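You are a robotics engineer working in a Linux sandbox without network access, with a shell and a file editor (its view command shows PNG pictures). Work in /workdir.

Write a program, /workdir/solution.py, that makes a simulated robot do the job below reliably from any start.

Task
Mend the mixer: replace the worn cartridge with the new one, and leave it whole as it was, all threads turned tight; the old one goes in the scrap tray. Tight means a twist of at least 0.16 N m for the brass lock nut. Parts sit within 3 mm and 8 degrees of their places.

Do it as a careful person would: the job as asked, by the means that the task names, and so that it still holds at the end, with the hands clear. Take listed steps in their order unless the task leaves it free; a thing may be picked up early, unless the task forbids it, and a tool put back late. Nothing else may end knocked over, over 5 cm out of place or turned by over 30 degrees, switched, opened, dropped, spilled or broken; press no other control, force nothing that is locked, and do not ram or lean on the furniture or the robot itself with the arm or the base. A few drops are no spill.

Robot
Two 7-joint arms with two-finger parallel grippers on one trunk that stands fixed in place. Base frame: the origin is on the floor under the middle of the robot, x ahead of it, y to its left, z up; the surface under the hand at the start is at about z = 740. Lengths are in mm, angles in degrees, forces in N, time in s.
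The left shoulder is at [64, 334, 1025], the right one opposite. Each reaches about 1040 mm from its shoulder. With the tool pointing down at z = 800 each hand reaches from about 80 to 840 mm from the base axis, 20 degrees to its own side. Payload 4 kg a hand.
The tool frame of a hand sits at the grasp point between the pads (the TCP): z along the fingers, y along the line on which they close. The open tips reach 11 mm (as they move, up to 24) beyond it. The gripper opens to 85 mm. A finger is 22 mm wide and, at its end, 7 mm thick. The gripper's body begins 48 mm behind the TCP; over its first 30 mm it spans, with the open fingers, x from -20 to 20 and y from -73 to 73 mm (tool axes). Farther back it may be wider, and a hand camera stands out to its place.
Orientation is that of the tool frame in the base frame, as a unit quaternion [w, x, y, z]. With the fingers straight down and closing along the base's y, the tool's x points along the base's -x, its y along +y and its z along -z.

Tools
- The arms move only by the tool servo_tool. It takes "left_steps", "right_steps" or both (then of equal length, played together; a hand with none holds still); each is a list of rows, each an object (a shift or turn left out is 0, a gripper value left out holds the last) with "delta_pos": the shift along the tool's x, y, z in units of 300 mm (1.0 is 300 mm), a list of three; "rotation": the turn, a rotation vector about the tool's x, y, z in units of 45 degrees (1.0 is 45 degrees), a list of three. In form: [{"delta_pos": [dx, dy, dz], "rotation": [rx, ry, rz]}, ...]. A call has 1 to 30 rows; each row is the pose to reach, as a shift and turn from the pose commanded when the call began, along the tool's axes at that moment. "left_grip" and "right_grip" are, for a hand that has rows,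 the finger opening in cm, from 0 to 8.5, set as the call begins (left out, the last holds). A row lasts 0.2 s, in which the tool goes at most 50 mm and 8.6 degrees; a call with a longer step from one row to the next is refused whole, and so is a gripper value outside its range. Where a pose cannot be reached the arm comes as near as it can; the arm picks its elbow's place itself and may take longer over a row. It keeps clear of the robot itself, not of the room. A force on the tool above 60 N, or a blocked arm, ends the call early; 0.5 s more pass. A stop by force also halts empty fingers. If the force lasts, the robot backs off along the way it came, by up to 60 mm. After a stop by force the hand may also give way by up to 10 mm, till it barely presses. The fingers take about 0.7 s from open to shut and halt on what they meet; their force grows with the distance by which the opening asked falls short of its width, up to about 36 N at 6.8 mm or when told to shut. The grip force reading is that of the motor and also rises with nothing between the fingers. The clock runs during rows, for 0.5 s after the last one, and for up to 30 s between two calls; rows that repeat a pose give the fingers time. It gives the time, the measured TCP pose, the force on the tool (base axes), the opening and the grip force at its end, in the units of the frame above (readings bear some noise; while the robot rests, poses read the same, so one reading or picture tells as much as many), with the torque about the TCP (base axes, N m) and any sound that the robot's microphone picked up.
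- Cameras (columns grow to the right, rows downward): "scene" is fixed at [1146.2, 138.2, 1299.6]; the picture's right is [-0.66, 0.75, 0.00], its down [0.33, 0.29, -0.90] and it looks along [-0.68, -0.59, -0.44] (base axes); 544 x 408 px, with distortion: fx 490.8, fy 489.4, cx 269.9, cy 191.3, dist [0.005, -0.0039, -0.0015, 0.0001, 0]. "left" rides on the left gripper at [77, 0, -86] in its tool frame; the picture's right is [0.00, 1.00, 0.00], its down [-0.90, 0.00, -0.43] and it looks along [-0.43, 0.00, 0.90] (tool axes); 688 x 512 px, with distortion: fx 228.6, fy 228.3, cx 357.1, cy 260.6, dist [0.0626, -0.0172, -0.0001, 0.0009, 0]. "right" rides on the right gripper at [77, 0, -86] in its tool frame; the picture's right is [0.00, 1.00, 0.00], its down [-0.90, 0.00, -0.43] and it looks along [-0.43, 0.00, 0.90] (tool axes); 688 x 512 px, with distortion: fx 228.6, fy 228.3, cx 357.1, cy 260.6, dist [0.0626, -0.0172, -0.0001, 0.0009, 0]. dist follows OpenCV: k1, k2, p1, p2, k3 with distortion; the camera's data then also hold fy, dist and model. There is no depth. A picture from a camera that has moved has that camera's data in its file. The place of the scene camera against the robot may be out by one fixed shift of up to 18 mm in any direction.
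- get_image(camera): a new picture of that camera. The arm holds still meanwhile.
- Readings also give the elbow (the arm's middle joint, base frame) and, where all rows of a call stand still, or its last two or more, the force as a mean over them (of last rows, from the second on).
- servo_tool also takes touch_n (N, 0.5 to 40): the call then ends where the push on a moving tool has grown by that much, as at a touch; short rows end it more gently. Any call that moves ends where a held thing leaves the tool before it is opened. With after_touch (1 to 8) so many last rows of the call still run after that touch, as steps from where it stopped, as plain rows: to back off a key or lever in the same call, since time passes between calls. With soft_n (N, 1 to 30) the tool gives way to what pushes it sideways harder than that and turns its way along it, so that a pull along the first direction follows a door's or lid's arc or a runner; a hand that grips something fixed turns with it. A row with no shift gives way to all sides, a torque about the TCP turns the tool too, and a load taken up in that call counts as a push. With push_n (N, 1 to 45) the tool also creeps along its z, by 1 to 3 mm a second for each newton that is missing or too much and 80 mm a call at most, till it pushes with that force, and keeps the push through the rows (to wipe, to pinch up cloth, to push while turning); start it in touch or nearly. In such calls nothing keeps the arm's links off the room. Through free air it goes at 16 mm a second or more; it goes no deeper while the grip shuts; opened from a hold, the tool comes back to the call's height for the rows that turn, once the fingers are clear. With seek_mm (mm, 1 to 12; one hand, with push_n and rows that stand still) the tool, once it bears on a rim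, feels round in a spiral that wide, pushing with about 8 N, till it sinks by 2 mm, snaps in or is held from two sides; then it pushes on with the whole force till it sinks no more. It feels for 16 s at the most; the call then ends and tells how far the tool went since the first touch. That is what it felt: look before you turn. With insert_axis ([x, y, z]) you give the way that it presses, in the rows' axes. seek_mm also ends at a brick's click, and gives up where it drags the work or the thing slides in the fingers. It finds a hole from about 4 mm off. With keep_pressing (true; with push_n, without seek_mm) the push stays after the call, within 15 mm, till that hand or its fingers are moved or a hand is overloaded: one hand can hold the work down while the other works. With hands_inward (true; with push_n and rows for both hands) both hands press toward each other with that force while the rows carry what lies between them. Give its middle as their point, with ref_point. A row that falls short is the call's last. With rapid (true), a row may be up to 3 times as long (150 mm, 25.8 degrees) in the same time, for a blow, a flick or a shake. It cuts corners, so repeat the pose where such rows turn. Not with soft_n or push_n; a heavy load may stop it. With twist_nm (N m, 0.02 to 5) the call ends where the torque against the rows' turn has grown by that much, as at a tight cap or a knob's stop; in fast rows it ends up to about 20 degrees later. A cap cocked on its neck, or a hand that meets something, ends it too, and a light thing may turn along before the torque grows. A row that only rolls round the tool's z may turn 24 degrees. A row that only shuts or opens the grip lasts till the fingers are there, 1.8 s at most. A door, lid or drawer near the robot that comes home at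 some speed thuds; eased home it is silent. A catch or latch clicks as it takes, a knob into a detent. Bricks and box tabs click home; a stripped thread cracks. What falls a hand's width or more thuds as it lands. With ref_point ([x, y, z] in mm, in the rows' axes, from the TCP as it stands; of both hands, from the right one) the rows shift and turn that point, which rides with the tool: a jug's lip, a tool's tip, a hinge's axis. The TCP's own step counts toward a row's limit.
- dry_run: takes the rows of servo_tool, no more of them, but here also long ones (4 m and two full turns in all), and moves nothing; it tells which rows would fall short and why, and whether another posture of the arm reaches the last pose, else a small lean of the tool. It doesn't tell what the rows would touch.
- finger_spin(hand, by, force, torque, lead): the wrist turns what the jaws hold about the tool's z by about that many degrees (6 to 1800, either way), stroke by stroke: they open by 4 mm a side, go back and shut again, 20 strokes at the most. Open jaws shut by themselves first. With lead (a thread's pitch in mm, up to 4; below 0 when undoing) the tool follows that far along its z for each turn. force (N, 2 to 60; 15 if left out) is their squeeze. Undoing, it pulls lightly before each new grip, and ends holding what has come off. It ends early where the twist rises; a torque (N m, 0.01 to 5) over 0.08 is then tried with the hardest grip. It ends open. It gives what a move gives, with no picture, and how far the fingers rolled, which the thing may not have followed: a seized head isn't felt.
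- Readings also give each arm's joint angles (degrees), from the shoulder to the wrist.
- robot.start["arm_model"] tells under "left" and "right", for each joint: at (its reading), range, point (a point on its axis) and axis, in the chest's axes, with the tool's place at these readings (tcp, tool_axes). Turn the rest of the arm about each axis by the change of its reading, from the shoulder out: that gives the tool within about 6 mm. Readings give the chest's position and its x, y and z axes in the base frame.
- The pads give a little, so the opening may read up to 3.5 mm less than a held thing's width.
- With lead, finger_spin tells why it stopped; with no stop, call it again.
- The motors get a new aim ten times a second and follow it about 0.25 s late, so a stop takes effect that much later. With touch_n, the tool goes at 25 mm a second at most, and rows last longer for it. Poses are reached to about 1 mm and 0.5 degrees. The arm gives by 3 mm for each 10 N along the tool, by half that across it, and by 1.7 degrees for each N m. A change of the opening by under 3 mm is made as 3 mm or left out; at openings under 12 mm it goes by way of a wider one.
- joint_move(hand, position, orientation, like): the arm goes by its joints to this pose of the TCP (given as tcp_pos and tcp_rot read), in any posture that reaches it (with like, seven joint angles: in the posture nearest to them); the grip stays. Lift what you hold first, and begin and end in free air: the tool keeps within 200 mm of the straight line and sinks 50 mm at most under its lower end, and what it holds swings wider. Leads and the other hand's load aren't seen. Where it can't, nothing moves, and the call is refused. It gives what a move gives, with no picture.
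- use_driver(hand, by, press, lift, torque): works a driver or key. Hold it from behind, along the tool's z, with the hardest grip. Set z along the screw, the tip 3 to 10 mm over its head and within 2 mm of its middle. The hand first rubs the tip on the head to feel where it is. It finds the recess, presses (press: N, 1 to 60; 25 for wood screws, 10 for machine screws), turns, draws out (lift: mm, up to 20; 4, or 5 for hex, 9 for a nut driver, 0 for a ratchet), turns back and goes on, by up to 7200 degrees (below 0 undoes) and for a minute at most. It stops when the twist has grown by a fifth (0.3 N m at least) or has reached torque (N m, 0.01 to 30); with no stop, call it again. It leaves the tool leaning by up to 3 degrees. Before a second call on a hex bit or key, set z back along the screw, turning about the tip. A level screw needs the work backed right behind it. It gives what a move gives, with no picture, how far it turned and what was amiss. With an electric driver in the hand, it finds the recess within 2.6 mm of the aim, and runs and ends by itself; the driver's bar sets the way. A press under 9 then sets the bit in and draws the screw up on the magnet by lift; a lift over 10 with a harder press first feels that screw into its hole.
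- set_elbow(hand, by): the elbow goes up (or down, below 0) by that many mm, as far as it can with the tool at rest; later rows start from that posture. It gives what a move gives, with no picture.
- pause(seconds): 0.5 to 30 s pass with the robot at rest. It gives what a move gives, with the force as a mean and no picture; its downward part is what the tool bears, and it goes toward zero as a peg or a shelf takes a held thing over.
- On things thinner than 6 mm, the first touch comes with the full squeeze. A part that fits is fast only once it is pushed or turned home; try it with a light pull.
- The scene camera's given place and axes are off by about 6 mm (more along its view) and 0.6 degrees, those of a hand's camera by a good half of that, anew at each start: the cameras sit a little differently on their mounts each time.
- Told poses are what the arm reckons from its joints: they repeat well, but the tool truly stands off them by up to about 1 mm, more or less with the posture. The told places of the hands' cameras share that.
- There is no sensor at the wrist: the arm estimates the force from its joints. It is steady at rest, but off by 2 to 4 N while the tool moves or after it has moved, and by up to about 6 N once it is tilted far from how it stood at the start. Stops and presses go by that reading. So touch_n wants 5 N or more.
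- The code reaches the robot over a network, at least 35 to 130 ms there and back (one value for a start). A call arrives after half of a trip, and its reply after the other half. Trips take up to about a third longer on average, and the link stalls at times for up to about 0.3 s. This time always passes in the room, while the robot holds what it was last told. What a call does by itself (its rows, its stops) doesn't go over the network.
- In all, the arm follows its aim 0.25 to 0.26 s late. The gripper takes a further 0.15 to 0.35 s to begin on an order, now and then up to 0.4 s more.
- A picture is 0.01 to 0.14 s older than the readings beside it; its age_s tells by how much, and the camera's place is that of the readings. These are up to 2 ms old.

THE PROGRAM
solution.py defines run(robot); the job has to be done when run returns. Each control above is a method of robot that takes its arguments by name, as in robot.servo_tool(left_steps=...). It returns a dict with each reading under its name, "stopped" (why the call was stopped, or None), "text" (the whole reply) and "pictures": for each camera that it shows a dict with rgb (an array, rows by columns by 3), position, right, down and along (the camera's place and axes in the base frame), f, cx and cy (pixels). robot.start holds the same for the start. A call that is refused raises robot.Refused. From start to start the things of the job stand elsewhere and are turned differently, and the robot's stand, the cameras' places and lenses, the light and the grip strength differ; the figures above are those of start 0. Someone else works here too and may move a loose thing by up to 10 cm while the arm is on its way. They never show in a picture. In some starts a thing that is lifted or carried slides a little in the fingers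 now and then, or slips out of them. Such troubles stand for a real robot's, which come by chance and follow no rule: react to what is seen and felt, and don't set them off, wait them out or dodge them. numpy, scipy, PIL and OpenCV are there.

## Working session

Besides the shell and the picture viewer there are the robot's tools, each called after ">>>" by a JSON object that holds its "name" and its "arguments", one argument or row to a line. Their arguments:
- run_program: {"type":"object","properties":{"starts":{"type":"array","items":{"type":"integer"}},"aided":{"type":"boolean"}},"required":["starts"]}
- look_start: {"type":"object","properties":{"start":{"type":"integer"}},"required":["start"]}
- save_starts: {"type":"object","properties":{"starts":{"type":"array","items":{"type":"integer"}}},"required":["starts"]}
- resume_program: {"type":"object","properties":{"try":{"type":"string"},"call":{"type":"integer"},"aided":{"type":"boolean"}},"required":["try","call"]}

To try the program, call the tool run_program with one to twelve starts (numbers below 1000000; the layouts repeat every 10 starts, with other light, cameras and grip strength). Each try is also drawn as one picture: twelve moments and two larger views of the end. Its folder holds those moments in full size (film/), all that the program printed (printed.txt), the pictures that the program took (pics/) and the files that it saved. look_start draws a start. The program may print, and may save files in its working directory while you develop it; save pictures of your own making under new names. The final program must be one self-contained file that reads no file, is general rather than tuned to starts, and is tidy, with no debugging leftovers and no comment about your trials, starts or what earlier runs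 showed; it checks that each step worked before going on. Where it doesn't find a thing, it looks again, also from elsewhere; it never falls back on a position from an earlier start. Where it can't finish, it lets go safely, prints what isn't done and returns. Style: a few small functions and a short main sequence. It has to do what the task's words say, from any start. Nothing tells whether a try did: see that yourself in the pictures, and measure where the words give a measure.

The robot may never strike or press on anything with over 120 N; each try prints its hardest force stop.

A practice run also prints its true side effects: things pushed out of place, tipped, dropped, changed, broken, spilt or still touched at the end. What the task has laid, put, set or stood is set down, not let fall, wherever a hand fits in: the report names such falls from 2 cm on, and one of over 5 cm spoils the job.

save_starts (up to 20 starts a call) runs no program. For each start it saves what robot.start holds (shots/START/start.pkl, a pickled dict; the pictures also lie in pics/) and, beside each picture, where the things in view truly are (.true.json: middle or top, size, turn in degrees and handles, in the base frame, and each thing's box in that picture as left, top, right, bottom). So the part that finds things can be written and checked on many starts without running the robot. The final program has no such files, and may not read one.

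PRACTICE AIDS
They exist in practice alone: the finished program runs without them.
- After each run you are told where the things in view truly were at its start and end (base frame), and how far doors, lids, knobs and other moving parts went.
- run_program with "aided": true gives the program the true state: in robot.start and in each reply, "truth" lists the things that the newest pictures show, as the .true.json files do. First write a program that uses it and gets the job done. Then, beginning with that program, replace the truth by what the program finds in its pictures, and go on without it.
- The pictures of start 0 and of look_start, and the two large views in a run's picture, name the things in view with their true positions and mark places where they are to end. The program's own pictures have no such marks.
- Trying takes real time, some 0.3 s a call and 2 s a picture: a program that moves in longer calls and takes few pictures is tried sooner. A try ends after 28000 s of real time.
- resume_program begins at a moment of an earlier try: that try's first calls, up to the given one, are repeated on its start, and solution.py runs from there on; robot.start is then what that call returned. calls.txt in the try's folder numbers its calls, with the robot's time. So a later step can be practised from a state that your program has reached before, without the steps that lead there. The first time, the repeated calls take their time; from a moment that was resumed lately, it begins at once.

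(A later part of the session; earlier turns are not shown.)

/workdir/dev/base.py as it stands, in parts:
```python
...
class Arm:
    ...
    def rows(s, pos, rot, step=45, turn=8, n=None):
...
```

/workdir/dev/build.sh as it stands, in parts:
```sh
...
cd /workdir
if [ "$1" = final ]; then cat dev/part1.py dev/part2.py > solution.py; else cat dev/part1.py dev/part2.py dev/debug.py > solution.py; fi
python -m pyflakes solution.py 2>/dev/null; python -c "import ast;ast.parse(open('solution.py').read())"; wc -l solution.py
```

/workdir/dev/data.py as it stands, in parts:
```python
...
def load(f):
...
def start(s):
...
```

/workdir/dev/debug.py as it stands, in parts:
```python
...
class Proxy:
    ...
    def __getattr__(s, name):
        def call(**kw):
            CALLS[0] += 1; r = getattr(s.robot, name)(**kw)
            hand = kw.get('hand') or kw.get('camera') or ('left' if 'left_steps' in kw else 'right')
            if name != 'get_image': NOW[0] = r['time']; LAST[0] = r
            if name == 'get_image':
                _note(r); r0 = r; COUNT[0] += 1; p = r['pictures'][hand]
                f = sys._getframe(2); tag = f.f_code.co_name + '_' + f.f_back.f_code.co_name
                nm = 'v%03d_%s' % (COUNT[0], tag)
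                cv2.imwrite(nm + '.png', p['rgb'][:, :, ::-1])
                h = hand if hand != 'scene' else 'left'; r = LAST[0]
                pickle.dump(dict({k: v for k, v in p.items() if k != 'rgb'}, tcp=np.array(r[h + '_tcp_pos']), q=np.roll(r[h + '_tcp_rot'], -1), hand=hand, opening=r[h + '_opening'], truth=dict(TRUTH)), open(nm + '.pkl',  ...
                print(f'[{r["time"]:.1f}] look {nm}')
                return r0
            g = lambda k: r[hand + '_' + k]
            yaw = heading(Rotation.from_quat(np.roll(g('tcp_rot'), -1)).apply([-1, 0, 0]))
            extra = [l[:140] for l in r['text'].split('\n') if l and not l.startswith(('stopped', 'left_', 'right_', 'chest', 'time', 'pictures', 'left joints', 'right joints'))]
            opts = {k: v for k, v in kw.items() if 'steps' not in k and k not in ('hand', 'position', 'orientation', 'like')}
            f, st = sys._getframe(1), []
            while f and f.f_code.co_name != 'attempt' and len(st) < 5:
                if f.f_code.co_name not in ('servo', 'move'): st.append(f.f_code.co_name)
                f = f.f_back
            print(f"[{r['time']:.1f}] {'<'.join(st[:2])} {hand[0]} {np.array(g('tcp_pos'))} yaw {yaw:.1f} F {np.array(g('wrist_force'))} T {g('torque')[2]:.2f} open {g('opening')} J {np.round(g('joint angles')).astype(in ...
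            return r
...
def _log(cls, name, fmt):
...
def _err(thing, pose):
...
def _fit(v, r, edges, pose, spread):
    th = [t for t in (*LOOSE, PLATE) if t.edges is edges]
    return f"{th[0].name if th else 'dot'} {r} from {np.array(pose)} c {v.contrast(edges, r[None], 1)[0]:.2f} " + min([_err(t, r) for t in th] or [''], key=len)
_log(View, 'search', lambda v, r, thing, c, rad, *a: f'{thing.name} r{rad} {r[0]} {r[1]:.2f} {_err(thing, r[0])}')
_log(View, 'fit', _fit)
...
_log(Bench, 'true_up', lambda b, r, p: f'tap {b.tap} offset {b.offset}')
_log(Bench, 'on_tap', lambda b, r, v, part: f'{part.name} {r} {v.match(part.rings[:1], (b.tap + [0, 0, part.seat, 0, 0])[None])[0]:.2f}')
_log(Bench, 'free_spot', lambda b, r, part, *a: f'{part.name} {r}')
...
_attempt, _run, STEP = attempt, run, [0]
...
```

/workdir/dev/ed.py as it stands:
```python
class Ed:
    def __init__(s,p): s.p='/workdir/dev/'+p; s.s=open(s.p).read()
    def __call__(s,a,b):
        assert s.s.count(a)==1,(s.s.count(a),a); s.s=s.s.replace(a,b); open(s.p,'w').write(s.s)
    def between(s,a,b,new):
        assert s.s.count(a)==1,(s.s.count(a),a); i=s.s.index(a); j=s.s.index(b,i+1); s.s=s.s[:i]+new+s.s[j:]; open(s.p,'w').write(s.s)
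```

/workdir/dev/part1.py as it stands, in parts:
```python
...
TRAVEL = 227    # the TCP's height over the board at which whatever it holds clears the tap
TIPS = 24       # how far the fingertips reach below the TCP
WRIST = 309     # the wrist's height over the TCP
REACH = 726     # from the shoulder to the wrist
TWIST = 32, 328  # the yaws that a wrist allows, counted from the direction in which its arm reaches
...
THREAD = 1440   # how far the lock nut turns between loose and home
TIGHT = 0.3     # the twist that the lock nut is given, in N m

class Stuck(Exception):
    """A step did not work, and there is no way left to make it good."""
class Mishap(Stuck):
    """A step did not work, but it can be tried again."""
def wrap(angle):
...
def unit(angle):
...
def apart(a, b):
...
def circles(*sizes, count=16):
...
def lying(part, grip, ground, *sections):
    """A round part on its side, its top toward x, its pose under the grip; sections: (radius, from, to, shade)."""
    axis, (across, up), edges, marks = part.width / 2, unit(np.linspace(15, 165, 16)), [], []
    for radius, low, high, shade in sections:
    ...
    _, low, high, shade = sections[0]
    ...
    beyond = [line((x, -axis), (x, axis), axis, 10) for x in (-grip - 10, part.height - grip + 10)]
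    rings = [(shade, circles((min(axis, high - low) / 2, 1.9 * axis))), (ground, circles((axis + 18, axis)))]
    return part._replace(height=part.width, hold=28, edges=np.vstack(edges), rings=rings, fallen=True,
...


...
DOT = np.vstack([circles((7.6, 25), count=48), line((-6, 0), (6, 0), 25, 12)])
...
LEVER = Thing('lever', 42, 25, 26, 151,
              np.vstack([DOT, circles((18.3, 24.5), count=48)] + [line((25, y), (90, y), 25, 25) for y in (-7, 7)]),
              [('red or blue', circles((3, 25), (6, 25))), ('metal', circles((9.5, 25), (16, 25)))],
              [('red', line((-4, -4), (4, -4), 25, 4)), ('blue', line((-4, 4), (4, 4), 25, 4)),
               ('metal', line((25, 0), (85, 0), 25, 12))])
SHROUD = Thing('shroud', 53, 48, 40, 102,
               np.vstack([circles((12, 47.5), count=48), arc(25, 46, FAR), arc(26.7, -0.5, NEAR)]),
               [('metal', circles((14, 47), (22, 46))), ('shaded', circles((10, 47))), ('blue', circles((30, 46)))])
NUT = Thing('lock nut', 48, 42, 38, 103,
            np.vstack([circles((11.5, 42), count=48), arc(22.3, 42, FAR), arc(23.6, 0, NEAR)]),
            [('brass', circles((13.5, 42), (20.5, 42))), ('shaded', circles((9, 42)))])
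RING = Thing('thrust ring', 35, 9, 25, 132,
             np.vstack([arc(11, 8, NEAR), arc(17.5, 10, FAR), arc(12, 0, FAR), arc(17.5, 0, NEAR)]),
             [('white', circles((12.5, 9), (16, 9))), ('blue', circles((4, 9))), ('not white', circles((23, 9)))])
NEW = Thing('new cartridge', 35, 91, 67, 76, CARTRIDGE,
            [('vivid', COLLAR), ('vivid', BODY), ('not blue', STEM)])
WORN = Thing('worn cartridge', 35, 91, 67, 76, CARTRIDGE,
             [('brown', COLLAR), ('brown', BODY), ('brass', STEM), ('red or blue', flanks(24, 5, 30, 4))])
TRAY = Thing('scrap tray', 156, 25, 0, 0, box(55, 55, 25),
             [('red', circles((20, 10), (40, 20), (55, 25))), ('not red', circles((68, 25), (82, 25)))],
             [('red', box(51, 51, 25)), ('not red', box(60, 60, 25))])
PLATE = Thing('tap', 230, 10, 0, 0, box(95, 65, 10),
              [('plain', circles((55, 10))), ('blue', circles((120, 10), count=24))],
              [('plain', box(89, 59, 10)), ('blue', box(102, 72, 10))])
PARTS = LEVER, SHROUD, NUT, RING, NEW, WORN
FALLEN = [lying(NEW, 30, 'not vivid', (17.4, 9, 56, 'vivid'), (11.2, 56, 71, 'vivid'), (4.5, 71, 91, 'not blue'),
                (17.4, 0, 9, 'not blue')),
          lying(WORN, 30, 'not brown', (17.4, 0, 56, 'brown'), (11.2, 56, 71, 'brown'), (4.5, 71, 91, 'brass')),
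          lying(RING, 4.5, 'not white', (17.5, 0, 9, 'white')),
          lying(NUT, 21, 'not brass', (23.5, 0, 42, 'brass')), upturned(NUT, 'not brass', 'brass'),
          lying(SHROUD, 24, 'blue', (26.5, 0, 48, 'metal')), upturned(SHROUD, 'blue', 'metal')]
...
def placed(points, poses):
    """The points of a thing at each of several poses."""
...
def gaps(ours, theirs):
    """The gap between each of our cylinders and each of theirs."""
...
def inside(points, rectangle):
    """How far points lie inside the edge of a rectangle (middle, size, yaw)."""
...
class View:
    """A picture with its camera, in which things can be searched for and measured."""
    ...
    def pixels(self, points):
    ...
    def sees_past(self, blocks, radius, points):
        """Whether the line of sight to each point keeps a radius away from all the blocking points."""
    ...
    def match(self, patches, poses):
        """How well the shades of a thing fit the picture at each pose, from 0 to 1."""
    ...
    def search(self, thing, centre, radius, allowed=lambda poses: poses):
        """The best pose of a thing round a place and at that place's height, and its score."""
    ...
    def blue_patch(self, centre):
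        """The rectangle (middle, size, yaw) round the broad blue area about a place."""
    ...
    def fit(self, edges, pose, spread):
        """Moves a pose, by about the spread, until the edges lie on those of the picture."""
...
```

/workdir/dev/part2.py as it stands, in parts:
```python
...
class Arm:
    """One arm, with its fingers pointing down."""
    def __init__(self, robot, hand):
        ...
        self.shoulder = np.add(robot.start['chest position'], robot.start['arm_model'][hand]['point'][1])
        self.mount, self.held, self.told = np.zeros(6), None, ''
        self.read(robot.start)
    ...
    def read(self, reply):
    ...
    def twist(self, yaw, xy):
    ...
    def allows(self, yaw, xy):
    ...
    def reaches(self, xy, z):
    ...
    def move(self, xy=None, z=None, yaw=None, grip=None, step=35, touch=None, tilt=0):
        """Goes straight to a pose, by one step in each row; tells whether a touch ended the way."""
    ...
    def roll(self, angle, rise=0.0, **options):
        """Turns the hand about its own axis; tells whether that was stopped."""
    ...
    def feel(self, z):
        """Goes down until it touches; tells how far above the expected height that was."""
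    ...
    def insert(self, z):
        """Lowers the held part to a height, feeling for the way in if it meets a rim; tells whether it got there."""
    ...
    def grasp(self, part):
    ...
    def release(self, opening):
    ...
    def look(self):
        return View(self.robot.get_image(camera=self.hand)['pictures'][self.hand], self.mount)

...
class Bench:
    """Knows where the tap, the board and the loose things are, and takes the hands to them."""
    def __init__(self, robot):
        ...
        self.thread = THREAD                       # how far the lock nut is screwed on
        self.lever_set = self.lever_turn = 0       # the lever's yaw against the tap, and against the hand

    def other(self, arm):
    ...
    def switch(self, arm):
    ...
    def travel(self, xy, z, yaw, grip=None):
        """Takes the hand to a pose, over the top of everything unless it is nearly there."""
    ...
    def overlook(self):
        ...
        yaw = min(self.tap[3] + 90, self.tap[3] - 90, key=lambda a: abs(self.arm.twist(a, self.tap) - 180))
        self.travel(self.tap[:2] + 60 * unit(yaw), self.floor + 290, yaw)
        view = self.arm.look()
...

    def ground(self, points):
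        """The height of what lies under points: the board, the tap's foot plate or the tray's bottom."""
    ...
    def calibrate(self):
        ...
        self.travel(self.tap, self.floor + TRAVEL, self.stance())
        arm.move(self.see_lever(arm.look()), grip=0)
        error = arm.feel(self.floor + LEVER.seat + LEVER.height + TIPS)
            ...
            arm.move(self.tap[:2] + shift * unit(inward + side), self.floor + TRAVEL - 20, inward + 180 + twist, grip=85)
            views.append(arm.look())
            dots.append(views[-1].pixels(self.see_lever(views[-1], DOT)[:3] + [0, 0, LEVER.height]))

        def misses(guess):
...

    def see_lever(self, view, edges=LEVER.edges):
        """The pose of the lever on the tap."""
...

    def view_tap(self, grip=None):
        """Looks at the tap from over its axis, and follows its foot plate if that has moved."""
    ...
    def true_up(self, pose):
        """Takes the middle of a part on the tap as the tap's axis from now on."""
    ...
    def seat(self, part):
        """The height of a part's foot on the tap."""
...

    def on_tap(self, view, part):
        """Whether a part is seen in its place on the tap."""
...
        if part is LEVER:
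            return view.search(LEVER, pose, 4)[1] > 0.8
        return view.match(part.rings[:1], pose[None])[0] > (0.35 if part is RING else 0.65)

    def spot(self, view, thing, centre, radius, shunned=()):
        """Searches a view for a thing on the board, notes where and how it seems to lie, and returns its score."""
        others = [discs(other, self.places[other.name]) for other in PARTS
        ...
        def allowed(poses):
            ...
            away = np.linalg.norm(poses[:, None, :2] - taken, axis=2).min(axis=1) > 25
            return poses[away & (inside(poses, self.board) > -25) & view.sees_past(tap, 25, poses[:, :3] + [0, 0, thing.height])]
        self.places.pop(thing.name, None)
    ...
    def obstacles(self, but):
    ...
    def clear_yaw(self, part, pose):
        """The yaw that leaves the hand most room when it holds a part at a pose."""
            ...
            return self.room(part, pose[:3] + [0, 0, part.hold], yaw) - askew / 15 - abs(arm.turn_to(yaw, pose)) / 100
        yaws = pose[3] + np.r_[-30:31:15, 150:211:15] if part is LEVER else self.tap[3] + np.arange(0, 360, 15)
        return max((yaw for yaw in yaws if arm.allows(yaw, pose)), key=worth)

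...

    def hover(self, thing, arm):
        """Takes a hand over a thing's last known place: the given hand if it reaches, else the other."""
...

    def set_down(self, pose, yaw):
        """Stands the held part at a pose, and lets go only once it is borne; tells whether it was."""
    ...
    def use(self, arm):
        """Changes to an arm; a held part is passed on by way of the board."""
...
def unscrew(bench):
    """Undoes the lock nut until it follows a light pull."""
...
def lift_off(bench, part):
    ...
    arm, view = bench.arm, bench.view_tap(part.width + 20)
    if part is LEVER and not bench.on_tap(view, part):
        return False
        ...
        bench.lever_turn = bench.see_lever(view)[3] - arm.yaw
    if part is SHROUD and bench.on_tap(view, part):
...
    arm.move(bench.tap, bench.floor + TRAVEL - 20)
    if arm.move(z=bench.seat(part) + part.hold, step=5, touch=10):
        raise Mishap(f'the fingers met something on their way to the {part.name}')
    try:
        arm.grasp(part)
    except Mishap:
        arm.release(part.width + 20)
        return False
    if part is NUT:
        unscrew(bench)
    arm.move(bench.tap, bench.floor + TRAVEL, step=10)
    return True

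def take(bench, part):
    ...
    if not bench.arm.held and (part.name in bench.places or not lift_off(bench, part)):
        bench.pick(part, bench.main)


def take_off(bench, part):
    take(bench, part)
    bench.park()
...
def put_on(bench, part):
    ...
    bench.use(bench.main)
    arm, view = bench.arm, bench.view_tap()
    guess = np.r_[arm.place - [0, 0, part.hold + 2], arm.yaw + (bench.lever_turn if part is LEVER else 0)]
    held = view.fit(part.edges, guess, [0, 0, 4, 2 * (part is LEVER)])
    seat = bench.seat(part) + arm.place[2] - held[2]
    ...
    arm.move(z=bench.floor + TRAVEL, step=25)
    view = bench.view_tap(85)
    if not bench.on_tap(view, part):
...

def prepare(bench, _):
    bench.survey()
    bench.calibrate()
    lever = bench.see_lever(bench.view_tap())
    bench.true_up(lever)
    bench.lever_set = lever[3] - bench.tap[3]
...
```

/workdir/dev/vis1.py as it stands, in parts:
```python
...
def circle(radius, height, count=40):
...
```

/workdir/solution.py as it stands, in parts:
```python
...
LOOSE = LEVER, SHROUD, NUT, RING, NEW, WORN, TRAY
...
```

View /tmp/a.png

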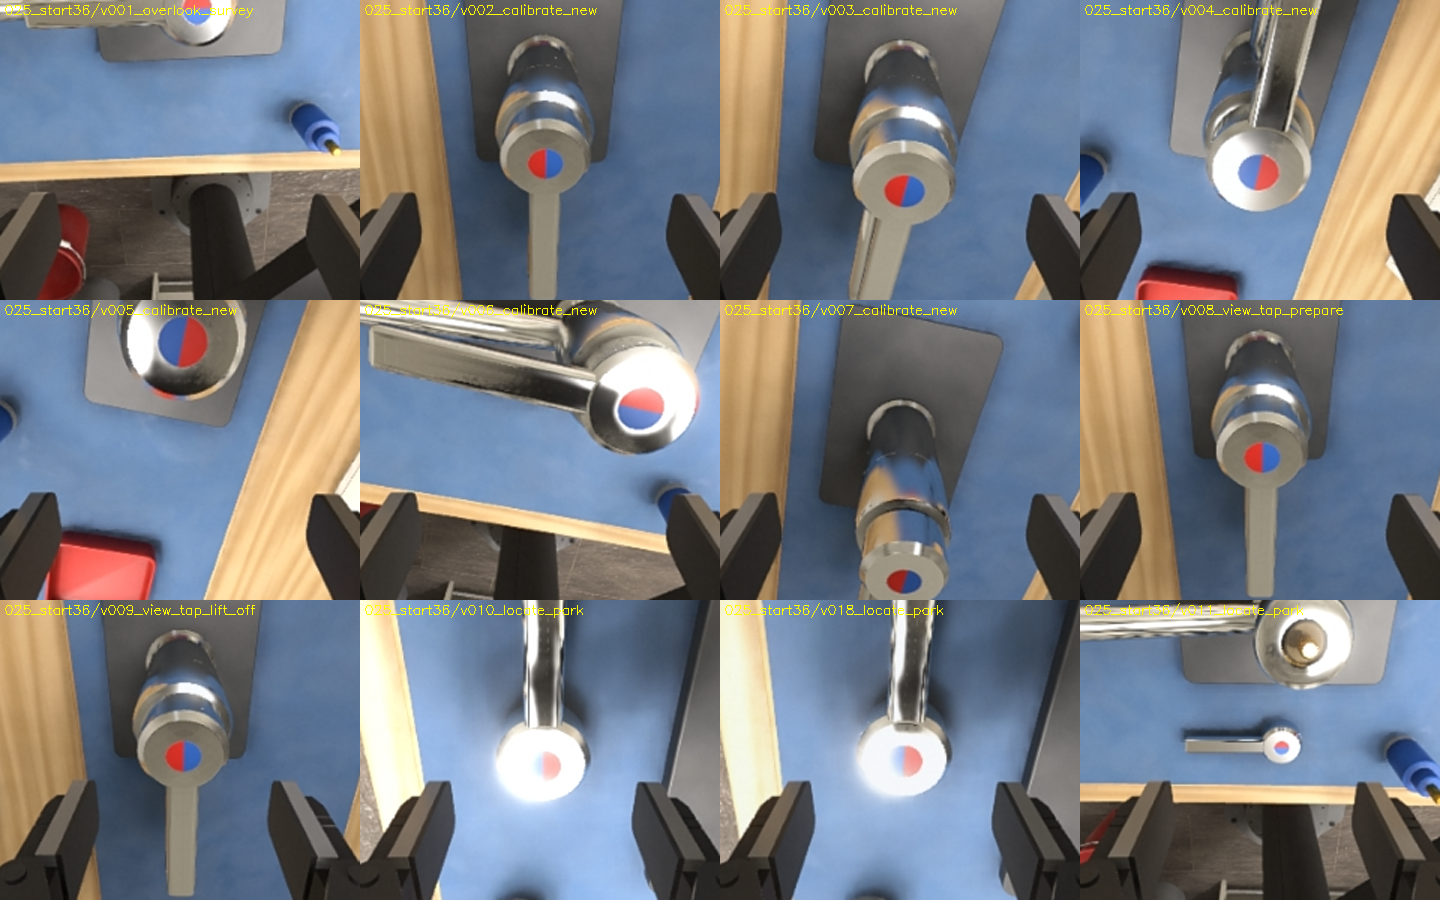

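```bash
cd /workdir/dev; python - <<'E'
from ed import Ed
e=Ed('part1.py')
e("          lying(RING, 4.5, 'not white', (17.5, 0, 9, 'white')),\n","")
e("circles((min(axis, high - low) / 2, 1.9 * axis))","circles((axis / 2, 1.9 * axis))")
e("TIGHT = 0.3 ","LEANS = 52, -33  # the tilts between which a hand gives a fallen part a quarter turn\nTIGHT = 0.3 ")
e=Ed('part2.py')
e("self.lever_set = self.lever_turn = 0       # the lever's yaw against the tap, and against the hand",
  "self.lever_set = self.held_turn = 0        # the lever's yaw against the tap; a held part's against the hand")
e.s=e.s.replace('lever_turn','held_turn')
e.between("        self.travel(self.tap[:2] + 60 * unit(yaw)","    def ground",'''        for ahead in (60, 20):
            self.travel(self.tap[:2] + ahead * unit(yaw), self.floor + 290, yaw)
            view = self.arm.look()
            lever, score = view.search(LEVER, self.tap[:3] + [0, 0, LEVER.seat], 100)
            plate, plate_score = view.search(PLATE, [*lever[:2], self.floor], 8)
            if min(score, plate_score) > 0.7:
                self.tap = np.r_[lever[:2], self.floor, lever[3] + wrap(2 * (plate[3] - lever[3])) / 2]
                self.board = view.blue_patch(self.tap)
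                for thing in (TRAY, NEW):
                    self.spot(view, thing, self.tap, 520)
                return True
        return False

''')
e("arm.move(self.see_lever(arm.look()), grip=0)","arm.move(self.see_lever(), grip=0)")
e("""            views.append(arm.look())
            dots.append(views[-1].pixels(self.see_lever(views[-1], DOT)[:3] + [0, 0, LEVER.height]))
""","""            dot = self.see_lever(DOT)[:3] + [0, 0, LEVER.height]
            views.append(arm.view)
            dots.append(arm.view.pixels(dot))
""")
e("self.mount, self.held, self.told = np.zeros(6), None, ''","self.mount, self.view, self.held, self.told = np.zeros(6), None, None, ''")
e("        return View(self.robot.get_image(camera=self.hand)['pictures'][self.hand], self.mount)","        self.view = View(self.robot.get_image(camera=self.hand)['pictures'][self.hand], self.mount)\n        return self.view")
e.between("    def see_lever","    def view_tap",'''    def see_lever(self, edges=LEVER.edges):
        """The pose of the lever on the tap; the hand steps aside if a glare hides the lever's dot."""
        arm = self.arm
        for aside in (0, 25, 25):
            arm.move(arm.aim[:2] - aside * unit(arm.azimuth(arm.aim)))
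            pose, score = arm.look().search(LEVER, self.tap[:3] + [0, 0, LEVER.seat], 30)
            if score > 0.8:
                return arm.view.fit(edges, pose, [1.5, 1.5, 0, 3])
        raise Mishap('the lever is not seen on the tap')

''')
e.between("    def on_tap","    def spot",'''    def on_tap(self, view, part):
        """Whether a part is seen in its place on the tap, and the lever also turned as it was."""
        if part is LEVER:
            pose = self.see_lever()
            return apart(pose, self.tap) < 5 and abs(wrap(pose[3] - self.tap[3] - self.lever_set)) < 4
        pose = np.r_[self.tap[:2], self.floor + part.seat, self.arm.yaw]
        return view.match(part.rings[:1], pose[None])[0] > (0.35 if part is RING else 0.65)

''')
e("            return poses[away & (inside(poses, self.board) > -25) & view.sees_past(tap, 25, poses[:, :3] + [0, 0, thing.height])]",
  "            poses = poses[away & (inside(poses, self.board) > (5 if form.fallen else -25))]\n            return poses[view.sees_past(tap, 25, poses[:, :3] + [0, 0, form.height])]")
e("        yaws = pose[3] + np.r_[-30:31:15, 150:211:15] if part is LEVER else self.tap[3] + np.arange(0, 360, 15)\n",
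  """        play = np.arange(-30, 31, 15) * (part is LEVER)
        yaws = pose[3] + np.r_[play, play + 180] if part.marks else self.tap[3] + np.arange(0, 360, 15)
""")
e.between("    def hover","    def set_down",'''    def tipping_spot(self):
        """A pose on the board, sideways to the arm, at which the hand has room to lean forward and back."""
        arm, things = self.arm, self.obstacles(but=self.arm.held)
        things = things[things[:, 3] > self.floor + 20]

        def room(pose):
            hand = np.array([(*pose[:2] + along * unit(pose[3]), 70) for along in range(-100, 221, 40)])
            return min(gaps(hand, things).min(), inside(pose, self.board) - 50, apart(pose, self.tap) - 160)
        best = max((np.r_[arm.shoulder[:2] + far * unit(azimuth), self.floor, azimuth + 90 * arm.side]
                    for far in range(340, 650, 20) for azimuth in range(-90, 91, 2)), key=room)
        if room(best) < 0:
            raise Stuck(f'there is no room to stand the {arm.held.name} up')
        return best

    def hover(self, thing, pose, arm, turn):
        """Takes a hand over a thing's supposed place: the given hand if it reaches, else the other."""
        held = self.arm.held
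        z = pose[2] + thing.height + (held.hold + 28 if held else 45)
        arm = arm if arm.reaches(pose, z) else self.other(arm)
        if not arm.reaches(pose, z):
            return False
        self.use(arm)
        part = held or self.forms.get(thing.name, thing)
        part = WORN if part is TRAY else part
        yaw = arm.azimuth(pose) + np.clip(arm.twist(self.clear_yaw(part, pose) + turn, pose), *TWIST)
        if self.room(part, np.r_[pose[:2], z], yaw) < 0:
            z = self.floor + TRAVEL
        self.travel(pose, z, yaw, None if held else part.width + 22)
        return True

    def inspect(self, thing, arm, shunned):
        """Whether a thing is where it is supposed to be, or near there, seen from right above and from several sides."""
        turns, guess = [0, 120, 240], self.places[thing.name]
        for _ in range(5):
            if not turns or not self.hover(thing, guess, arm, turns[0]):
                break
            score = self.spot(self.arm.look(), thing, guess, 150, shunned)
            if score and apart(self.places[thing.name], guess) > 12:
                guess = self.places[thing.name]
            elif score > 0.72:
                return True
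            else:
                turns.pop(0)
        shunned.append(guess)
        return False

    def locate(self, thing, arm):
        """Finds a thing on the board and makes sure of it from close by; ends with a hand over it."""
        centre, size, yaw = self.board
        stations = [centre + share * max(size) * unit(yaw + 90 * (size[1] > size[0])) for share in (0, -0.3, 0.3)]
        for turn in (90, 0, 180):
            shunned = []
            for station in stations:
                if thing.name in self.places and self.inspect(thing, arm, shunned):
                    return self.places[thing.name]
                if not self.arm.held and not self.arm.reaches(station, self.floor + TRAVEL):
                    self.switch(min(self.arms, key=lambda one: apart(one.shoulder, station)))
                yaw = self.tap[3] + (turn if self.arm.allows(self.tap[3] + turn, station) else 90)
                self.travel(station, self.floor + TRAVEL + 20, yaw)
                self.spot(self.arm.look(), thing, station, 450, shunned)
        raise Stuck(f'the {thing.name} was not found on the board within reach')

    def pick(self, part, arm):
        """Picks a part off the board; one that has fallen over is first stood up."""
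        for _ in range(6):
            pose, form = self.locate(part, arm), self.forms[part.name]
            self.travel(pose, self.arm.aim[2], self.clear_yaw(form, pose))
            if self.arm.move(z=pose[2] + form.hold, step=5, touch=10):
                raise Mishap(f'the fingers met something on their way to the {part.name}')
            self.arm.grasp(form)
            self.arm.move(z=self.arm.aim[2] + 30, step=10)
            self.held_turn = wrap(pose[3] - self.arm.yaw)
            del self.places[part.name]
            if not form.fallen:
                return
            self.tip_over(backward=part in (NEW, WORN) and abs(self.held_turn) > 90)
        raise Stuck(f'the {part.name} could not be stood up')

    def tip_over(self, backward):
        """Gives the held part a quarter turn, which raises its end away from the camera unless it is backward."""
        arm, form, pose = self.arm, self.arm.held, self.tipping_spot()
        first, last = LEANS[::-1] if backward else LEANS
        self.travel(pose, self.floor + form.hold + 30, pose[3])
        arm.feel(self.floor + form.hold)
        self.places[form.name] = pose
        arm.release(form.width + 10)
        arm.move(z=self.floor + form.hold, tilt=first)
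        arm.grasp(form)
        arm.move(z=self.floor + 70, tilt=first)
        arm.move(tilt=last)
        arm.move(z=self.floor + 15, step=4, touch=6.5, tilt=last)
        arm.release(form.width + 20)
        arm.move(z=self.floor + 140, tilt=last)

''')
e("part in (NEW, WORN) and","part.height > part.width and")
e.between("    if part is LEVER and not bench.on_tap(view, part):","    if part is SHROUD and","")
e.between("    if part is SHROUD and bench.on_tap","    if part is NUT:\n        unscrew(bench)\n    arm.move(bench.tap, bench.floor + TRAVEL, step=10)",'''    if part is SHROUD and bench.on_tap(view, part):
        bench.true_up(view.fit(part.edges, np.r_[bench.tap[:2], bench.floor + part.seat, arm.yaw], [1.5, 1.5, 0, 0]))
    try:
        if part is LEVER:
            bench.held_turn = bench.see_lever()[3] - arm.yaw
        arm.move(bench.tap, bench.floor + TRAVEL - 20)
        if not arm.move(z=bench.seat(part) + part.hold, step=5, touch=10):
            arm.grasp(part)
    except Mishap:
        arm.release(part.width + 20)
        return False
    if not arm.held:
        raise Mishap(f'the fingers met something on their way to the {part.name}')
''')
e("""        bench.pick(part, bench.main)

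""","""        bench.pick(part, bench.main)
    if bench.arm.held.fallen:
        raise Stuck(f'the {part.name} could not be stood up')

""")
e.between("    view = bench.view_tap(85)","\n\ndef prepare",'''    if not bench.on_tap(bench.view_tap(85), part):
        raise Mishap(f'the {part.name} is not seen to sit as it should')
''')
e("    lever = bench.see_lever(bench.view_tap())\n","    bench.view_tap()\n    lever = bench.see_lever()\n")
E
cat part1.py part2.py > whole.py; python -m pyflakes whole.py
cat > t15.py <<'E'
import sys,glob,pickle; sys.path.insert(0,'/workdir/dev')
from data import *; from whole import *
import json
names=set()
for f in glob.glob('/workdir/shots/*/pics/*.true.json'):
    for t in json.load(open(f))['things']: names.add(t['name'])
print(names)
for f in sorted(glob.glob('/workdir/runs/025*/state07.pkl')):
    b,mounts,which,T=pickle.load(open(f,'rb'))
    B=Bench.__new__(Bench); vars(B).update(b); out=[]
    for k,side in enumerate((1,-1)):
        a=Arm.__new__(Arm); a.side=side; a.shoulder=np.array([64,334*side,1025.]); a.held=NEW; B.arm=a
        try:
            p=B.tipping_spot(); th=B.obstacles(but=NEW); th=th[th[:,3]>B.floor+20]
            hand=np.array([(*p[:2]+al*unit(p[3]),70) for al in range(-100,221,40)])
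            out.append(f"{'MAIN' if k==which[1] else '    '} {p[[0,1,3]].round()} r {apart(p,a.shoulder):.0f} gap {gaps(hand,th).min():.0f} in {inside(p,B.board):.0f}")
        except Stuck: out.append(f"{'MAIN' if k==which[1] else '    '} none")
    print(f[14:25],B.tap[[0,1,3]].round(),out)
E
python t15.py
```

```text
{'red tea towel', 'tap lever', 'new cartridge', 'chrome shroud', 'blue work board', 'scrap tray', 'mixer tap body'}
025_start30 [ 672. -347.   45.] ['     none', 'MAIN none']
025_start31 [521. 179.  91.] ['MAIN [521. 537. 114.] r 500 gap 31 in 86', '     none']
025_start32 [522. 181.  90.] ['MAIN [521. 537. 114.] r 500 gap 29 in 80', '     none']
025_start33 [572.  30.  90.] ['     [500. 395.  98.] r 440 gap 27 in 75', 'MAIN none']
025_start34 [521. 180.  90.] ['MAIN [410. 534. 120.] r 400 gap 34 in 86', '     none']
025_start35 [620.  82.  91.] ['MAIN [651. 459. 102.] r 600 gap 31 in 66', '     [ 646. -189.  -76.] r 600 gap 18 in 71']
025_start36 [ 566. -453.   45.] ['     none', 'MAIN none']
025_start37 [621.  79.  91.] ['MAIN [655. 438. 100.] r 600 gap 27 in 63', '     none']
025_start38 [722. 178.  90.] ['MAIN [647. 546. 110.] r 620 gap 36 in 87', '     none']
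025_start39 [ 672. -347.   45.] ['     none', 'MAIN none']
025_start43 [571.  30.  90.] ['     [482. 378.  96.] r 420 gap 34 in 89', 'MAIN none']
python3.13: No module named pyflakes
```

```bash
cd /workdir/dev; python - <<'E'
from ed import Ed
e=Ed('part2.py')
e.between("    def outline","\n\n# ---------------------------------------------------------------- The work place",'''    def can_lean(self, pose):
        """Whether the wrist stays in easy reach while the hand leans at a pose."""
        return all(330 < apart(pose[:2] + WRIST * np.sin(np.radians(tilt)) * unit(pose[3]), self.shoulder) < REACH - 20
                   for tilt in (0, *LEANS))
''')
e("class Arm:\n",'''def upright_hand(opening):
    """Cylinders [x, y, bottom, radius] about the TCP that cover a hand."""
    return np.array([(-77, 0, 60, 32), (0, 0, 48, 45)] + [
        (0, side * y, bottom, radius) for side in (1, -1)
        for y, bottom, radius in ((opening / 2 + 2, -TIPS, 11), (opening / 2 + 12, 0, 14), (53, 25, 22))])


LEANING_HAND = np.array([(-110, 0, 20, 40), (-55, 0, 20, 60), (0, 0, 0, 62), (50, 0, 30, 70), (100, 0, 40, 65),
                         (140, 0, 70, 60), (180, 0, 100, 60), (220, 0, 130, 60)])


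class Arm:
''')
e.between("    def room","    def clear_yaw",'''    def room(self, part, pose, hand=None):
        """The least gap between the other things and a hand at a pose, opened for a part."""
        hand, things = upright_hand(part.width + 20) if hand is None else hand, self.obstacles(but=part)
        places = placed(hand, np.array([pose]))[0]
        return gaps(np.c_[places[:, :2], hand[:, 3]], things)[places[:, 2:] < things[:, 3] + 8].min(initial=20)

''')
e("self.room(part, pose[:3] + [0, 0, part.hold], yaw)","self.room(part, [*pose[:2], pose[2] + part.hold, yaw])")
e("self.room(part, np.r_[pose[:2], z], yaw)","self.room(part, [*pose[:2], z, yaw])")
e.between("    def tipping_spot","    def hover",'''    def tipping_spot(self):
        """A pose on the board, sideways to the arm, at which the hand has room to lean forward and back."""
        arm, part = self.arm, self.arm.held
        poses = (np.r_[arm.shoulder[:2] + far * unit(azimuth), self.floor, azimuth + arm.side * twist]
                 for twist in (90, 115, 270, 245) for far in range(340, 670, 15) for azimuth in range(-90, 91, 2))
        poses = [pose for pose in poses if inside(pose, self.board) > 35 and arm.can_lean(pose)]
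        rooms = [min(self.room(part, pose, LEANING_HAND), inside(pose, self.board) - 35) for pose in poses]
        if max(rooms, default=0) <= 0:
            raise Stuck(f'there is no room to stand the {part.name} up')
        return poses[np.argmax(rooms)]

''')
E
cat part1.py part2.py > whole.py
cat > t15.py <<'E'
import sys,glob,pickle,time; sys.path.insert(0,'/workdir/dev')
from data import *; from whole import *
for f in sorted(glob.glob('/workdir/runs/02[45]*/state07.pkl')):
    b,mounts,which,T=pickle.load(open(f,'rb'))
    B=Bench.__new__(Bench); vars(B).update(b); out=[]; B.tap=B.tap[:4]; B.places={k:v[:4] for k,v in B.places.items()}
    for k,side in enumerate((1,-1)):
        a=Arm.__new__(Arm); a.side=side; a.shoulder=np.array([64,334*side,1025.]); a.held=NUT; B.arm=a
        try:
            t=time.time(); p=B.tipping_spot()
            out.append(f"{'MAIN' if k==which[1] else '    '} {p[[0,1,3]].round()} r {apart(p,a.shoulder):.0f} tw {a.twist(p[3],p)*side%360:.0f} gap {B.room(NUT,p,LEANING_HAND):.0f} in {inside(p,B.board):.0f} {time.time()-t:.1f}s")
        except Stuck: out.append(f"{'MAIN' if k==which[1] else '    '} none")
    print(f[14:25],B.tap[[0,1,3]].round(),out)
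E
python t15.py
```

```text
Traceback (most recent call last):
  File "<stdin>", line 21, in <module>
  File "/workdir/dev/ed.py", line 6, in between
    assert s.s.count(a)==1,(s.s.count(a),a); i=s.s.index(a); j=s.s.index(b,i+1); s.s=s.s[:i]+new+s.s[j:]; open(s.p,'w').write(s.s)
           ^^^^^^^^^^^^^^^
AssertionError: (2, '    def room')
Traceback (most recent call last):
  File "/workdir/dev/t15.py", line 10, in <module>
    out.append(f"{'MAIN' if k==which[1] else '    '} {p[[0,1,3]].round()} r {apart(p,a.shoulder):.0f} tw {a.twist(p[3],p)*side%360:.0f} gap {B.room(NUT,p,LEANING_HAND):.0f} in {inside(p,B.board):.0f} {time.time()-t:.1f}s")
                                                                                                                                             ~~~~~~^^^^^^^^^^^^^^^^^^^^
  File "/workdir/dev/whole.py", line 630, in room
    hand, things = self.arm.outline(place, yaw, part.width + 20), self.obstacles(but=part)
                   ^^^^^^^^^^^^^^^^
AttributeError: 'Arm' object has no attribute 'outline'
```

```bash
cd /workdir/dev; python - <<'E'
from ed import Ed
e=Ed('part2.py')
e.between("    def room(self","    def clear_yaw",'''    def room(self, part, pose, hand=None):
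        """The least gap between the other things and a hand at a pose, opened for a part."""
        hand, things = upright_hand(part.width + 20) if hand is None else hand, self.obstacles(but=part)
        places = placed(hand, np.array([pose]))[0]
        return gaps(np.c_[places[:, :2], hand[:, 3]], things)[places[:, 2:] < things[:, 3] + 8].min(initial=20)

''')
e("self.room(part, pose[:3] + [0, 0, part.hold], yaw)","self.room(part, [*pose[:2], pose[2] + part.hold, yaw])")
e("self.room(part, np.r_[pose[:2], z], yaw)","self.room(part, [*pose[:2], z, yaw])")
e.between("    def tipping_spot","    def hover",'''    def tipping_spot(self):
        """A pose on the board, sideways to the arm, at which the hand has room to lean forward and back."""
        arm, part = self.arm, self.arm.held
        poses = (np.r_[arm.shoulder[:2] + far * unit(azimuth), self.floor, azimuth + arm.side * twist]
                 for twist in (90, 115, 270, 245) for far in range(340, 670, 15) for azimuth in range(-90, 91, 2))
        poses = [pose for pose in poses if inside(pose, self.board) > 35 and arm.can_lean(pose)]
        rooms = [min(self.room(part, pose, LEANING_HAND), inside(pose, self.board) - 35) for pose in poses]
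        if max(rooms, default=0) <= 0:
            raise Stuck(f'there is no room to stand the {part.name} up')
        return poses[np.argmax(rooms)]

''')
E
cat part1.py part2.py > whole.py; python t15.py
```

```text
024_start21 [521. 182.  90.] ['MAIN [416. 491. 114.] r 385 tw 90 gap 20 in 80 2.8s', '     [ 384. -149.  -60.] r 370 tw 90 gap 17 in 47 1.9s']
024_start22 [521. 181.  90.] ['MAIN [391. 508. 118.] r 370 tw 90 gap 20 in 59 3.3s', '     [ 402.   41. -197.] r 505 tw 245 gap 13 in 67 2.1s']
024_start23 [571.  30.  90.] ['     [448. 307.  86.] r 385 tw 90 gap 20 in 60 2.4s', 'MAIN none']
024_start24 [522. 181.  90.] ['MAIN [391. 508. 118.] r 370 tw 90 gap 20 in 72 3.3s', '     [ 402.   41. -197.] r 505 tw 245 gap 15 in 83 1.9s']
024_start25 [620.  82.  90.] ['MAIN [506. 461. 106.] r 460 tw 90 gap 20 in 60 2.3s', '     [ 606. -238.  -80.] r 550 tw 90 gap 20 in 61 1.9s']
024_start26 [ 566. -454.   45.] ['     none', 'MAIN [ 700. -176. -256.] r 655 tw 270 gap 20 in 80 2.8s']
024_start28 [720. 182.  90.] ['MAIN [595. 527. 110.] r 565 tw 90 gap 20 in 60 1.9s', '     none']
024_start29 [ 672. -347.   45.] ['     none', 'MAIN none']
025_start30 [ 672. -347.   45.] ['     none', 'MAIN none']
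025_start31 [521. 179.  91.] ['MAIN [416. 491. 114.] r 385 tw 90 gap 20 in 75 3.4s', '     [ 391. -160.  -62.] r 370 tw 90 gap 14 in 47 2.1s']
025_start32 [522. 181.  90.] ['MAIN [416. 491. 114.] r 385 tw 90 gap 20 in 75 3.4s', '     [ 402.   41. -197.] r 505 tw 245 gap 15 in 61 2.0s']
025_start33 [572.  30.  90.] ['     [448. 307.  86.] r 385 tw 90 gap 20 in 66 2.7s', 'MAIN none']
025_start34 [521. 180.  90.] ['MAIN [391. 508. 118.] r 370 tw 90 gap 20 in 69 3.4s', '     [ 379.   41. -195.] r 490 tw 245 gap 15 in 57 2.1s']
025_start35 [620.  82.  91.] ['MAIN [492. 457. 106.] r 445 tw 90 gap 20 in 60 2.6s', '     [ 606. -238.  -80.] r 550 tw 90 gap 20 in 63 1.9s']
025_start36 [ 566. -453.   45.] ['     none', 'MAIN [ 700. -176. -256.] r 655 tw 270 gap 20 in 80 3.2s']
025_start37 [621.  79.  91.] ['MAIN [510. 445. 104.] r 460 tw 90 gap 20 in 72 2.5s', '     none']
025_start38 [722. 178.  90.] ['MAIN [595. 527. 110.] r 565 tw 90 gap 20 in 55 1.9s', '     none']
025_start39 [ 672. -347.   45.] ['     none', 'MAIN none']
025_start43 [571.  30.  90.] ['     [448. 307.  86.] r 385 tw 90 gap 20 in 59 2.6s', 'MAIN none']
```

```bash
cd /workdir/dev; cat > t16.py <<'E'
import sys,glob,pickle,time; sys.path.insert(0,'/workdir/dev')
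from data import *; from whole import *
ims=[]
for r in ('024_start23','024_start29','024_start26'):
    b,mounts,which,T=pickle.load(open(f'/workdir/runs/{r}/state07.pkl','rb'))
    B=Bench.__new__(Bench); vars(B).update(b); B.tap=B.tap[:4]; B.places={k:v[:4] for k,v in B.places.items()}
    im=np.full((750,550,3),255,np.uint8); P=lambda p:(int(p[0]/2),int((600-p[1])/2))
    cv2.polylines(im,[np.array([P(p) for p in cv2.boxPoints(B.board)])],True,(200,100,0))
    for d in B.obstacles(but=PLATE): cv2.circle(im,P(d),int(d[2]/2),(0,0,255) if d[3]>B.floor+60 else (0,160,0))
    for rr in (340,670): cv2.circle(im,P([64,-334]),rr//2,(100,100,100))
    for k,v in B.places.items(): cv2.putText(im,k[:6],P(v),0,.4,(0,0,0))
    ims.append(im)
cv2.imwrite('/tmp/a.png',np.hstack(ims))
E
python t16.py
```

```text
(no output)
```

View /tmp/a.png

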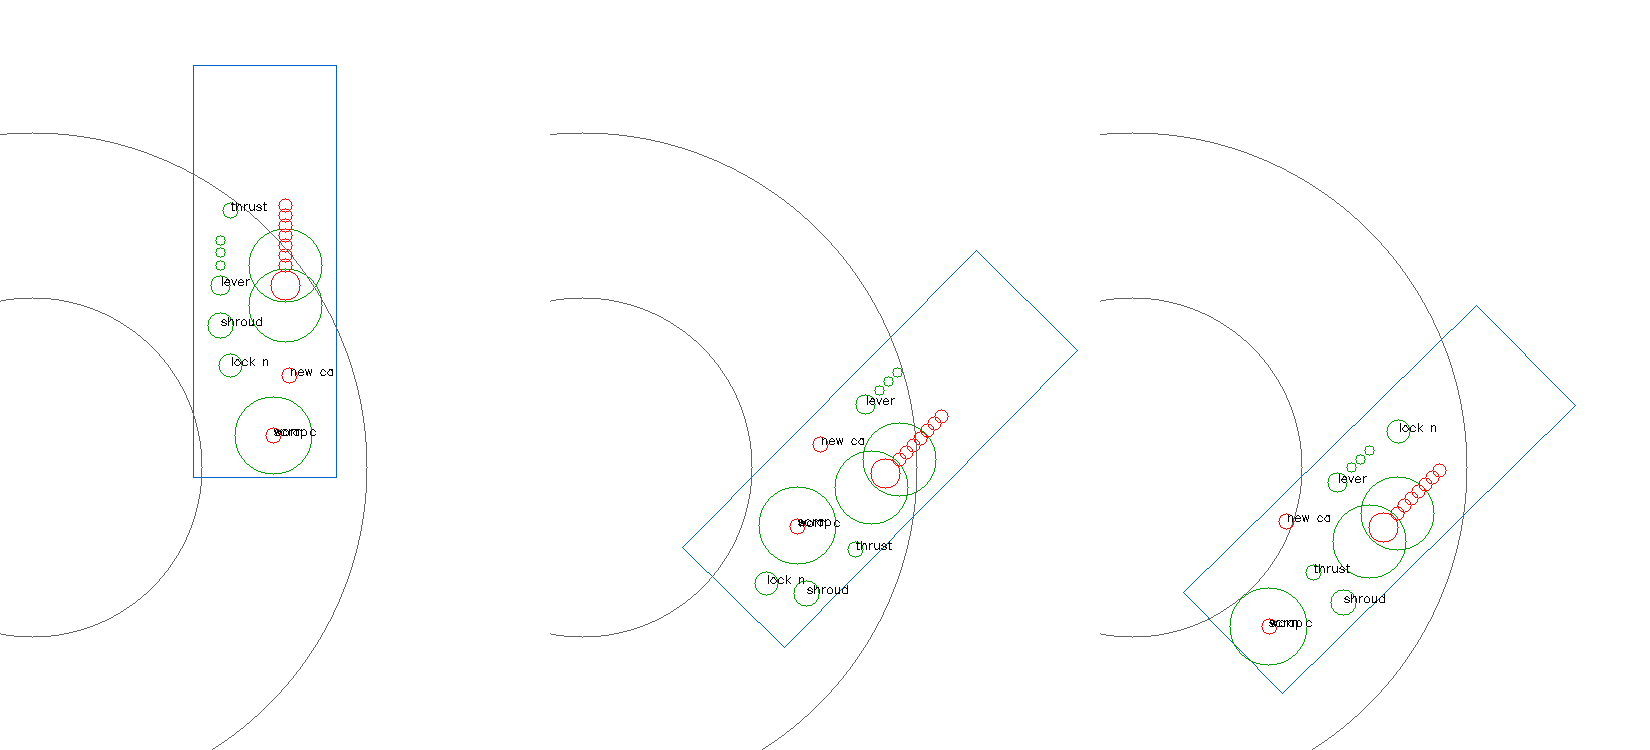

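```bash
cd /workdir/dev; sed -i 's/for twist in (90, 115, 270, 245)/for twist in (90, 110, 130, 270, 250, 230)/' part2.py; cat part1.py part2.py > whole.py; cat > t15.py <<'E'
import sys,glob,pickle,time; sys.path.insert(0,'/workdir/dev')
from data import *; from whole import *
from multiprocessing import Pool
def job(r):
  out=[]
  for st,part in ((3,SHROUD),(4,NUT),(6,WORN),(7,NEW),(9,NUT),(10,SHROUD)):
    b,mounts,which,T=pickle.load(open(f'/workdir/runs/{r}/state{st:02d}.pkl','rb'))
    B=Bench.__new__(Bench); vars(B).update(b); B.tap=B.tap[:4]; B.places={k:v[:4] for k,v in B.places.items()}
    side=(1,-1)[which[1]]
    a=Arm.__new__(Arm); a.side=side; a.shoulder=np.array([64,334*side,1025.]); a.held=part; B.arm=a
    try:
        p=B.tipping_spot()
        out.append(f"r{apart(p,a.shoulder):.0f} tw{a.twist(p[3],p)*side%360:3.0f} g{B.room(part,p,LEANING_HAND):2.0f} in{inside(p,B.board):3.0f}")
    except Stuck: out.append("none")
  return r,side,out
with Pool(2) as P:
    for x in P.map(job,['024_start23','025_start33','024_start26','024_start29','025_start30','025_start39']): print(*x)
E
python t15.py
```

```text
024_start23 -1 ['r460 tw230 g 6 in 48', 'none', 'none', 'none', 'none', 'r445 tw230 g20 in 54']
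025_start33 -1 ['r460 tw230 g 6 in 54', 'none', 'none', 'none', 'none', 'r445 tw230 g20 in 59']
024_start26 -1 ['r655 tw270 g20 in 80', 'r655 tw270 g20 in 80', 'r655 tw270 g20 in 80', 'r655 tw270 g20 in 80', 'r655 tw270 g20 in 80', 'r655 tw270 g20 in 80']
024_start29 -1 ['r490 tw130 g19 in 46', 'none', 'none', 'r490 tw250 g 2 in 41', 'r490 tw250 g 2 in 41', 'r490 tw130 g20 in 46']
025_start30 -1 ['none', 'none', 'none', 'r430 tw230 g18 in 51', 'r430 tw230 g18 in 51', 'r430 tw230 g18 in 51']
025_start39 -1 ['r490 tw130 g 6 in 51', 'none', 'none', 'none', 'none', 'r490 tw130 g10 in 51']
```

```bash
cd /workdir/dev; python - <<'E'
from ed import Ed
e=Ed('part2.py')
e.between("LEANING_HAND = ","class Arm:",'''LEANING_HAND = np.array([(-115, 0, 35, 35), (110, 0, 55, 45), (160, 0, 90, 48), (220, 0, 130, 55)] + [
    cylinder for side in (1, -1)
    for cylinder in ((0, 32 * side, 0, 27), (40 * side, 0, 0, 22), (45, 45 * side, 40, 30), (-35, 45 * side, 55, 30))])


''')
E
cat part1.py part2.py > whole.py; python t15.py
```

```text
024_start23 -1 ['r430 tw 90 g20 in 56', 'r385 tw 90 g 8 in 38', 'r385 tw 90 g 8 in 38', 'r580 tw 90 g 8 in 57', 'r580 tw 90 g 8 in 57', 'r415 tw110 g20 in 55']
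025_start33 -1 ['r430 tw 90 g20 in 62', 'r640 tw270 g 5 in 40', 'r385 tw 90 g 4 in 39', 'r385 tw 90 g10 in 44', 'r385 tw 90 g10 in 44', 'r415 tw110 g20 in 61']
024_start26 -1 ['r655 tw270 g20 in 80', 'r655 tw270 g20 in 80', 'r655 tw270 g20 in 80', 'r340 tw110 g20 in 60', 'r340 tw110 g20 in 76', 'r340 tw110 g20 in 76']
024_start29 -1 ['r340 tw 90 g20 in 58', 'r340 tw 90 g20 in 58', 'r340 tw250 g19 in 58', 'r340 tw250 g15 in 58', 'r340 tw 90 g18 in 58', 'r475 tw110 g20 in 60']
025_start30 -1 ['none', 'none', 'none', 'r430 tw130 g20 in 72', 'r430 tw130 g20 in 72', 'r430 tw130 g20 in 72']
025_start39 -1 ['r340 tw 90 g20 in 56', 'r340 tw 90 g20 in 56', 'r385 tw 90 g12 in 44', 'r505 tw 90 g 7 in 42', 'r340 tw270 g13 in 56', 'r490 tw110 g20 in 59']
```

```bash
cd /workdir/dev; python - <<'E'
from ed import Ed
e=Ed('part2.py')
e("if max(rooms, default=0) <= 0:","if max(rooms, default=-np.inf) < -10:")
e=Ed('debug.py')
e("for t in (*LOOSE, PLATE) if","for t in (*PARTS, TRAY, PLATE, *FALLEN) if")
e("(b.tap + [0, 0, part.seat, 0, 0])","(b.tap + [0, 0, part.seat, 0])")
e("""_log(View, 'search', lambda v, r, thing, c, rad, *a: f'{thing.name} r{rad}""","""_kind = lambda t: '' if not t.fallen else '-lying' if t.marks else '-upturned'
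_log(Bench, 'tipping_spot', lambda b, r: f'{r} r {apart(r, b.arm.shoulder):.0f} tw {b.arm.twist(r[3], r):.0f} room {b.room(b.arm.held, r, LEANING_HAND):.0f}')
_log(Bench, 'spot', lambda b, r, v, t, *a: f'{t.name}{_kind(b.forms[t.name]) if r else ""} {b.places.get(t.name)} {r:.2f} ' + (_err(t, b.places[t.name]) if r else ''))
_log(View, 'search', lambda v, r, thing, c, rad, *a: f'{thing.name}{_kind(thing)} r{rad}""")
e("""f"{th[0].name if th else 'dot'} {r}""","""f"{th[0].name + _kind(th[0]) if th else 'dot'} {r}""")
e("""yaw {yaw:.1f} F""","""yaw {yaw:.1f}{tilt} F""")
e("""            extra = [""","""            tilt = -np.degrees(np.arcsin(Rotation.from_quat(np.roll(g('tcp_rot'), -1)).apply([-1, 0, 0])[2])); tilt = f' tilt {tilt:.0f}' if abs(tilt) > 3 else ''
            extra = [""")
open('inject.py','w').write('''

_servo, PLAN, RNG = Arm.servo, {}, [None]
def _inject(arm, rows, grip=None, **options):
    way = np.hypot(*rows[-1].get('delta_pos', [0, 0])[:2]) * 300
    if arm.held and not arm.held.fallen and STEP[0] in PLAN and way > 70 and not options and len(rows) > 3:
        share = PLAN.pop(STEP[0])
        k = int(np.clip(round(share * (len(rows) - 1)) - 1, 1, len(rows) - 3))
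        _servo(arm, rows[:k])
        turn = Rotation.from_rotvec(np.multiply(rows[k - 1]['rotation'], 45), degrees=True)
        rest = [{'delta_pos': turn.inv().apply(np.subtract(r['delta_pos'], rows[k - 1]['delta_pos'])).tolist(),
                 'rotation': ((turn.inv() * Rotation.from_rotvec(np.multiply(r['rotation'], 45), degrees=True)).as_rotvec(degrees=True) / 45).tolist()} for r in rows[k:k + 4]]
        print('INJECT drop of', arm.held.name, 'at', arm.place)
        return _servo(arm, rest + rest[-1:] * 3, arm.held.width + 9)
    return _servo(arm, rows, grip, **options)
Arm.servo = _inject
_run2 = run
def run(robot):
    rng = np.random.default_rng(int(robot.start['pictures']['left']['rgb'].sum()))
    for step in (6, 7, rng.choice([4, 9]), rng.choice([3, 10])):
        PLAN[int(step)] = rng.uniform(0.3, 0.9)
    _run2(robot)
''')
E
cd /workdir; cat dev/part1.py dev/part2.py dev/debug.py dev/inject.py > solution.py; python -c "import ast;ast.parse(open('solution.py').read())"
```

```text
(no output)
```

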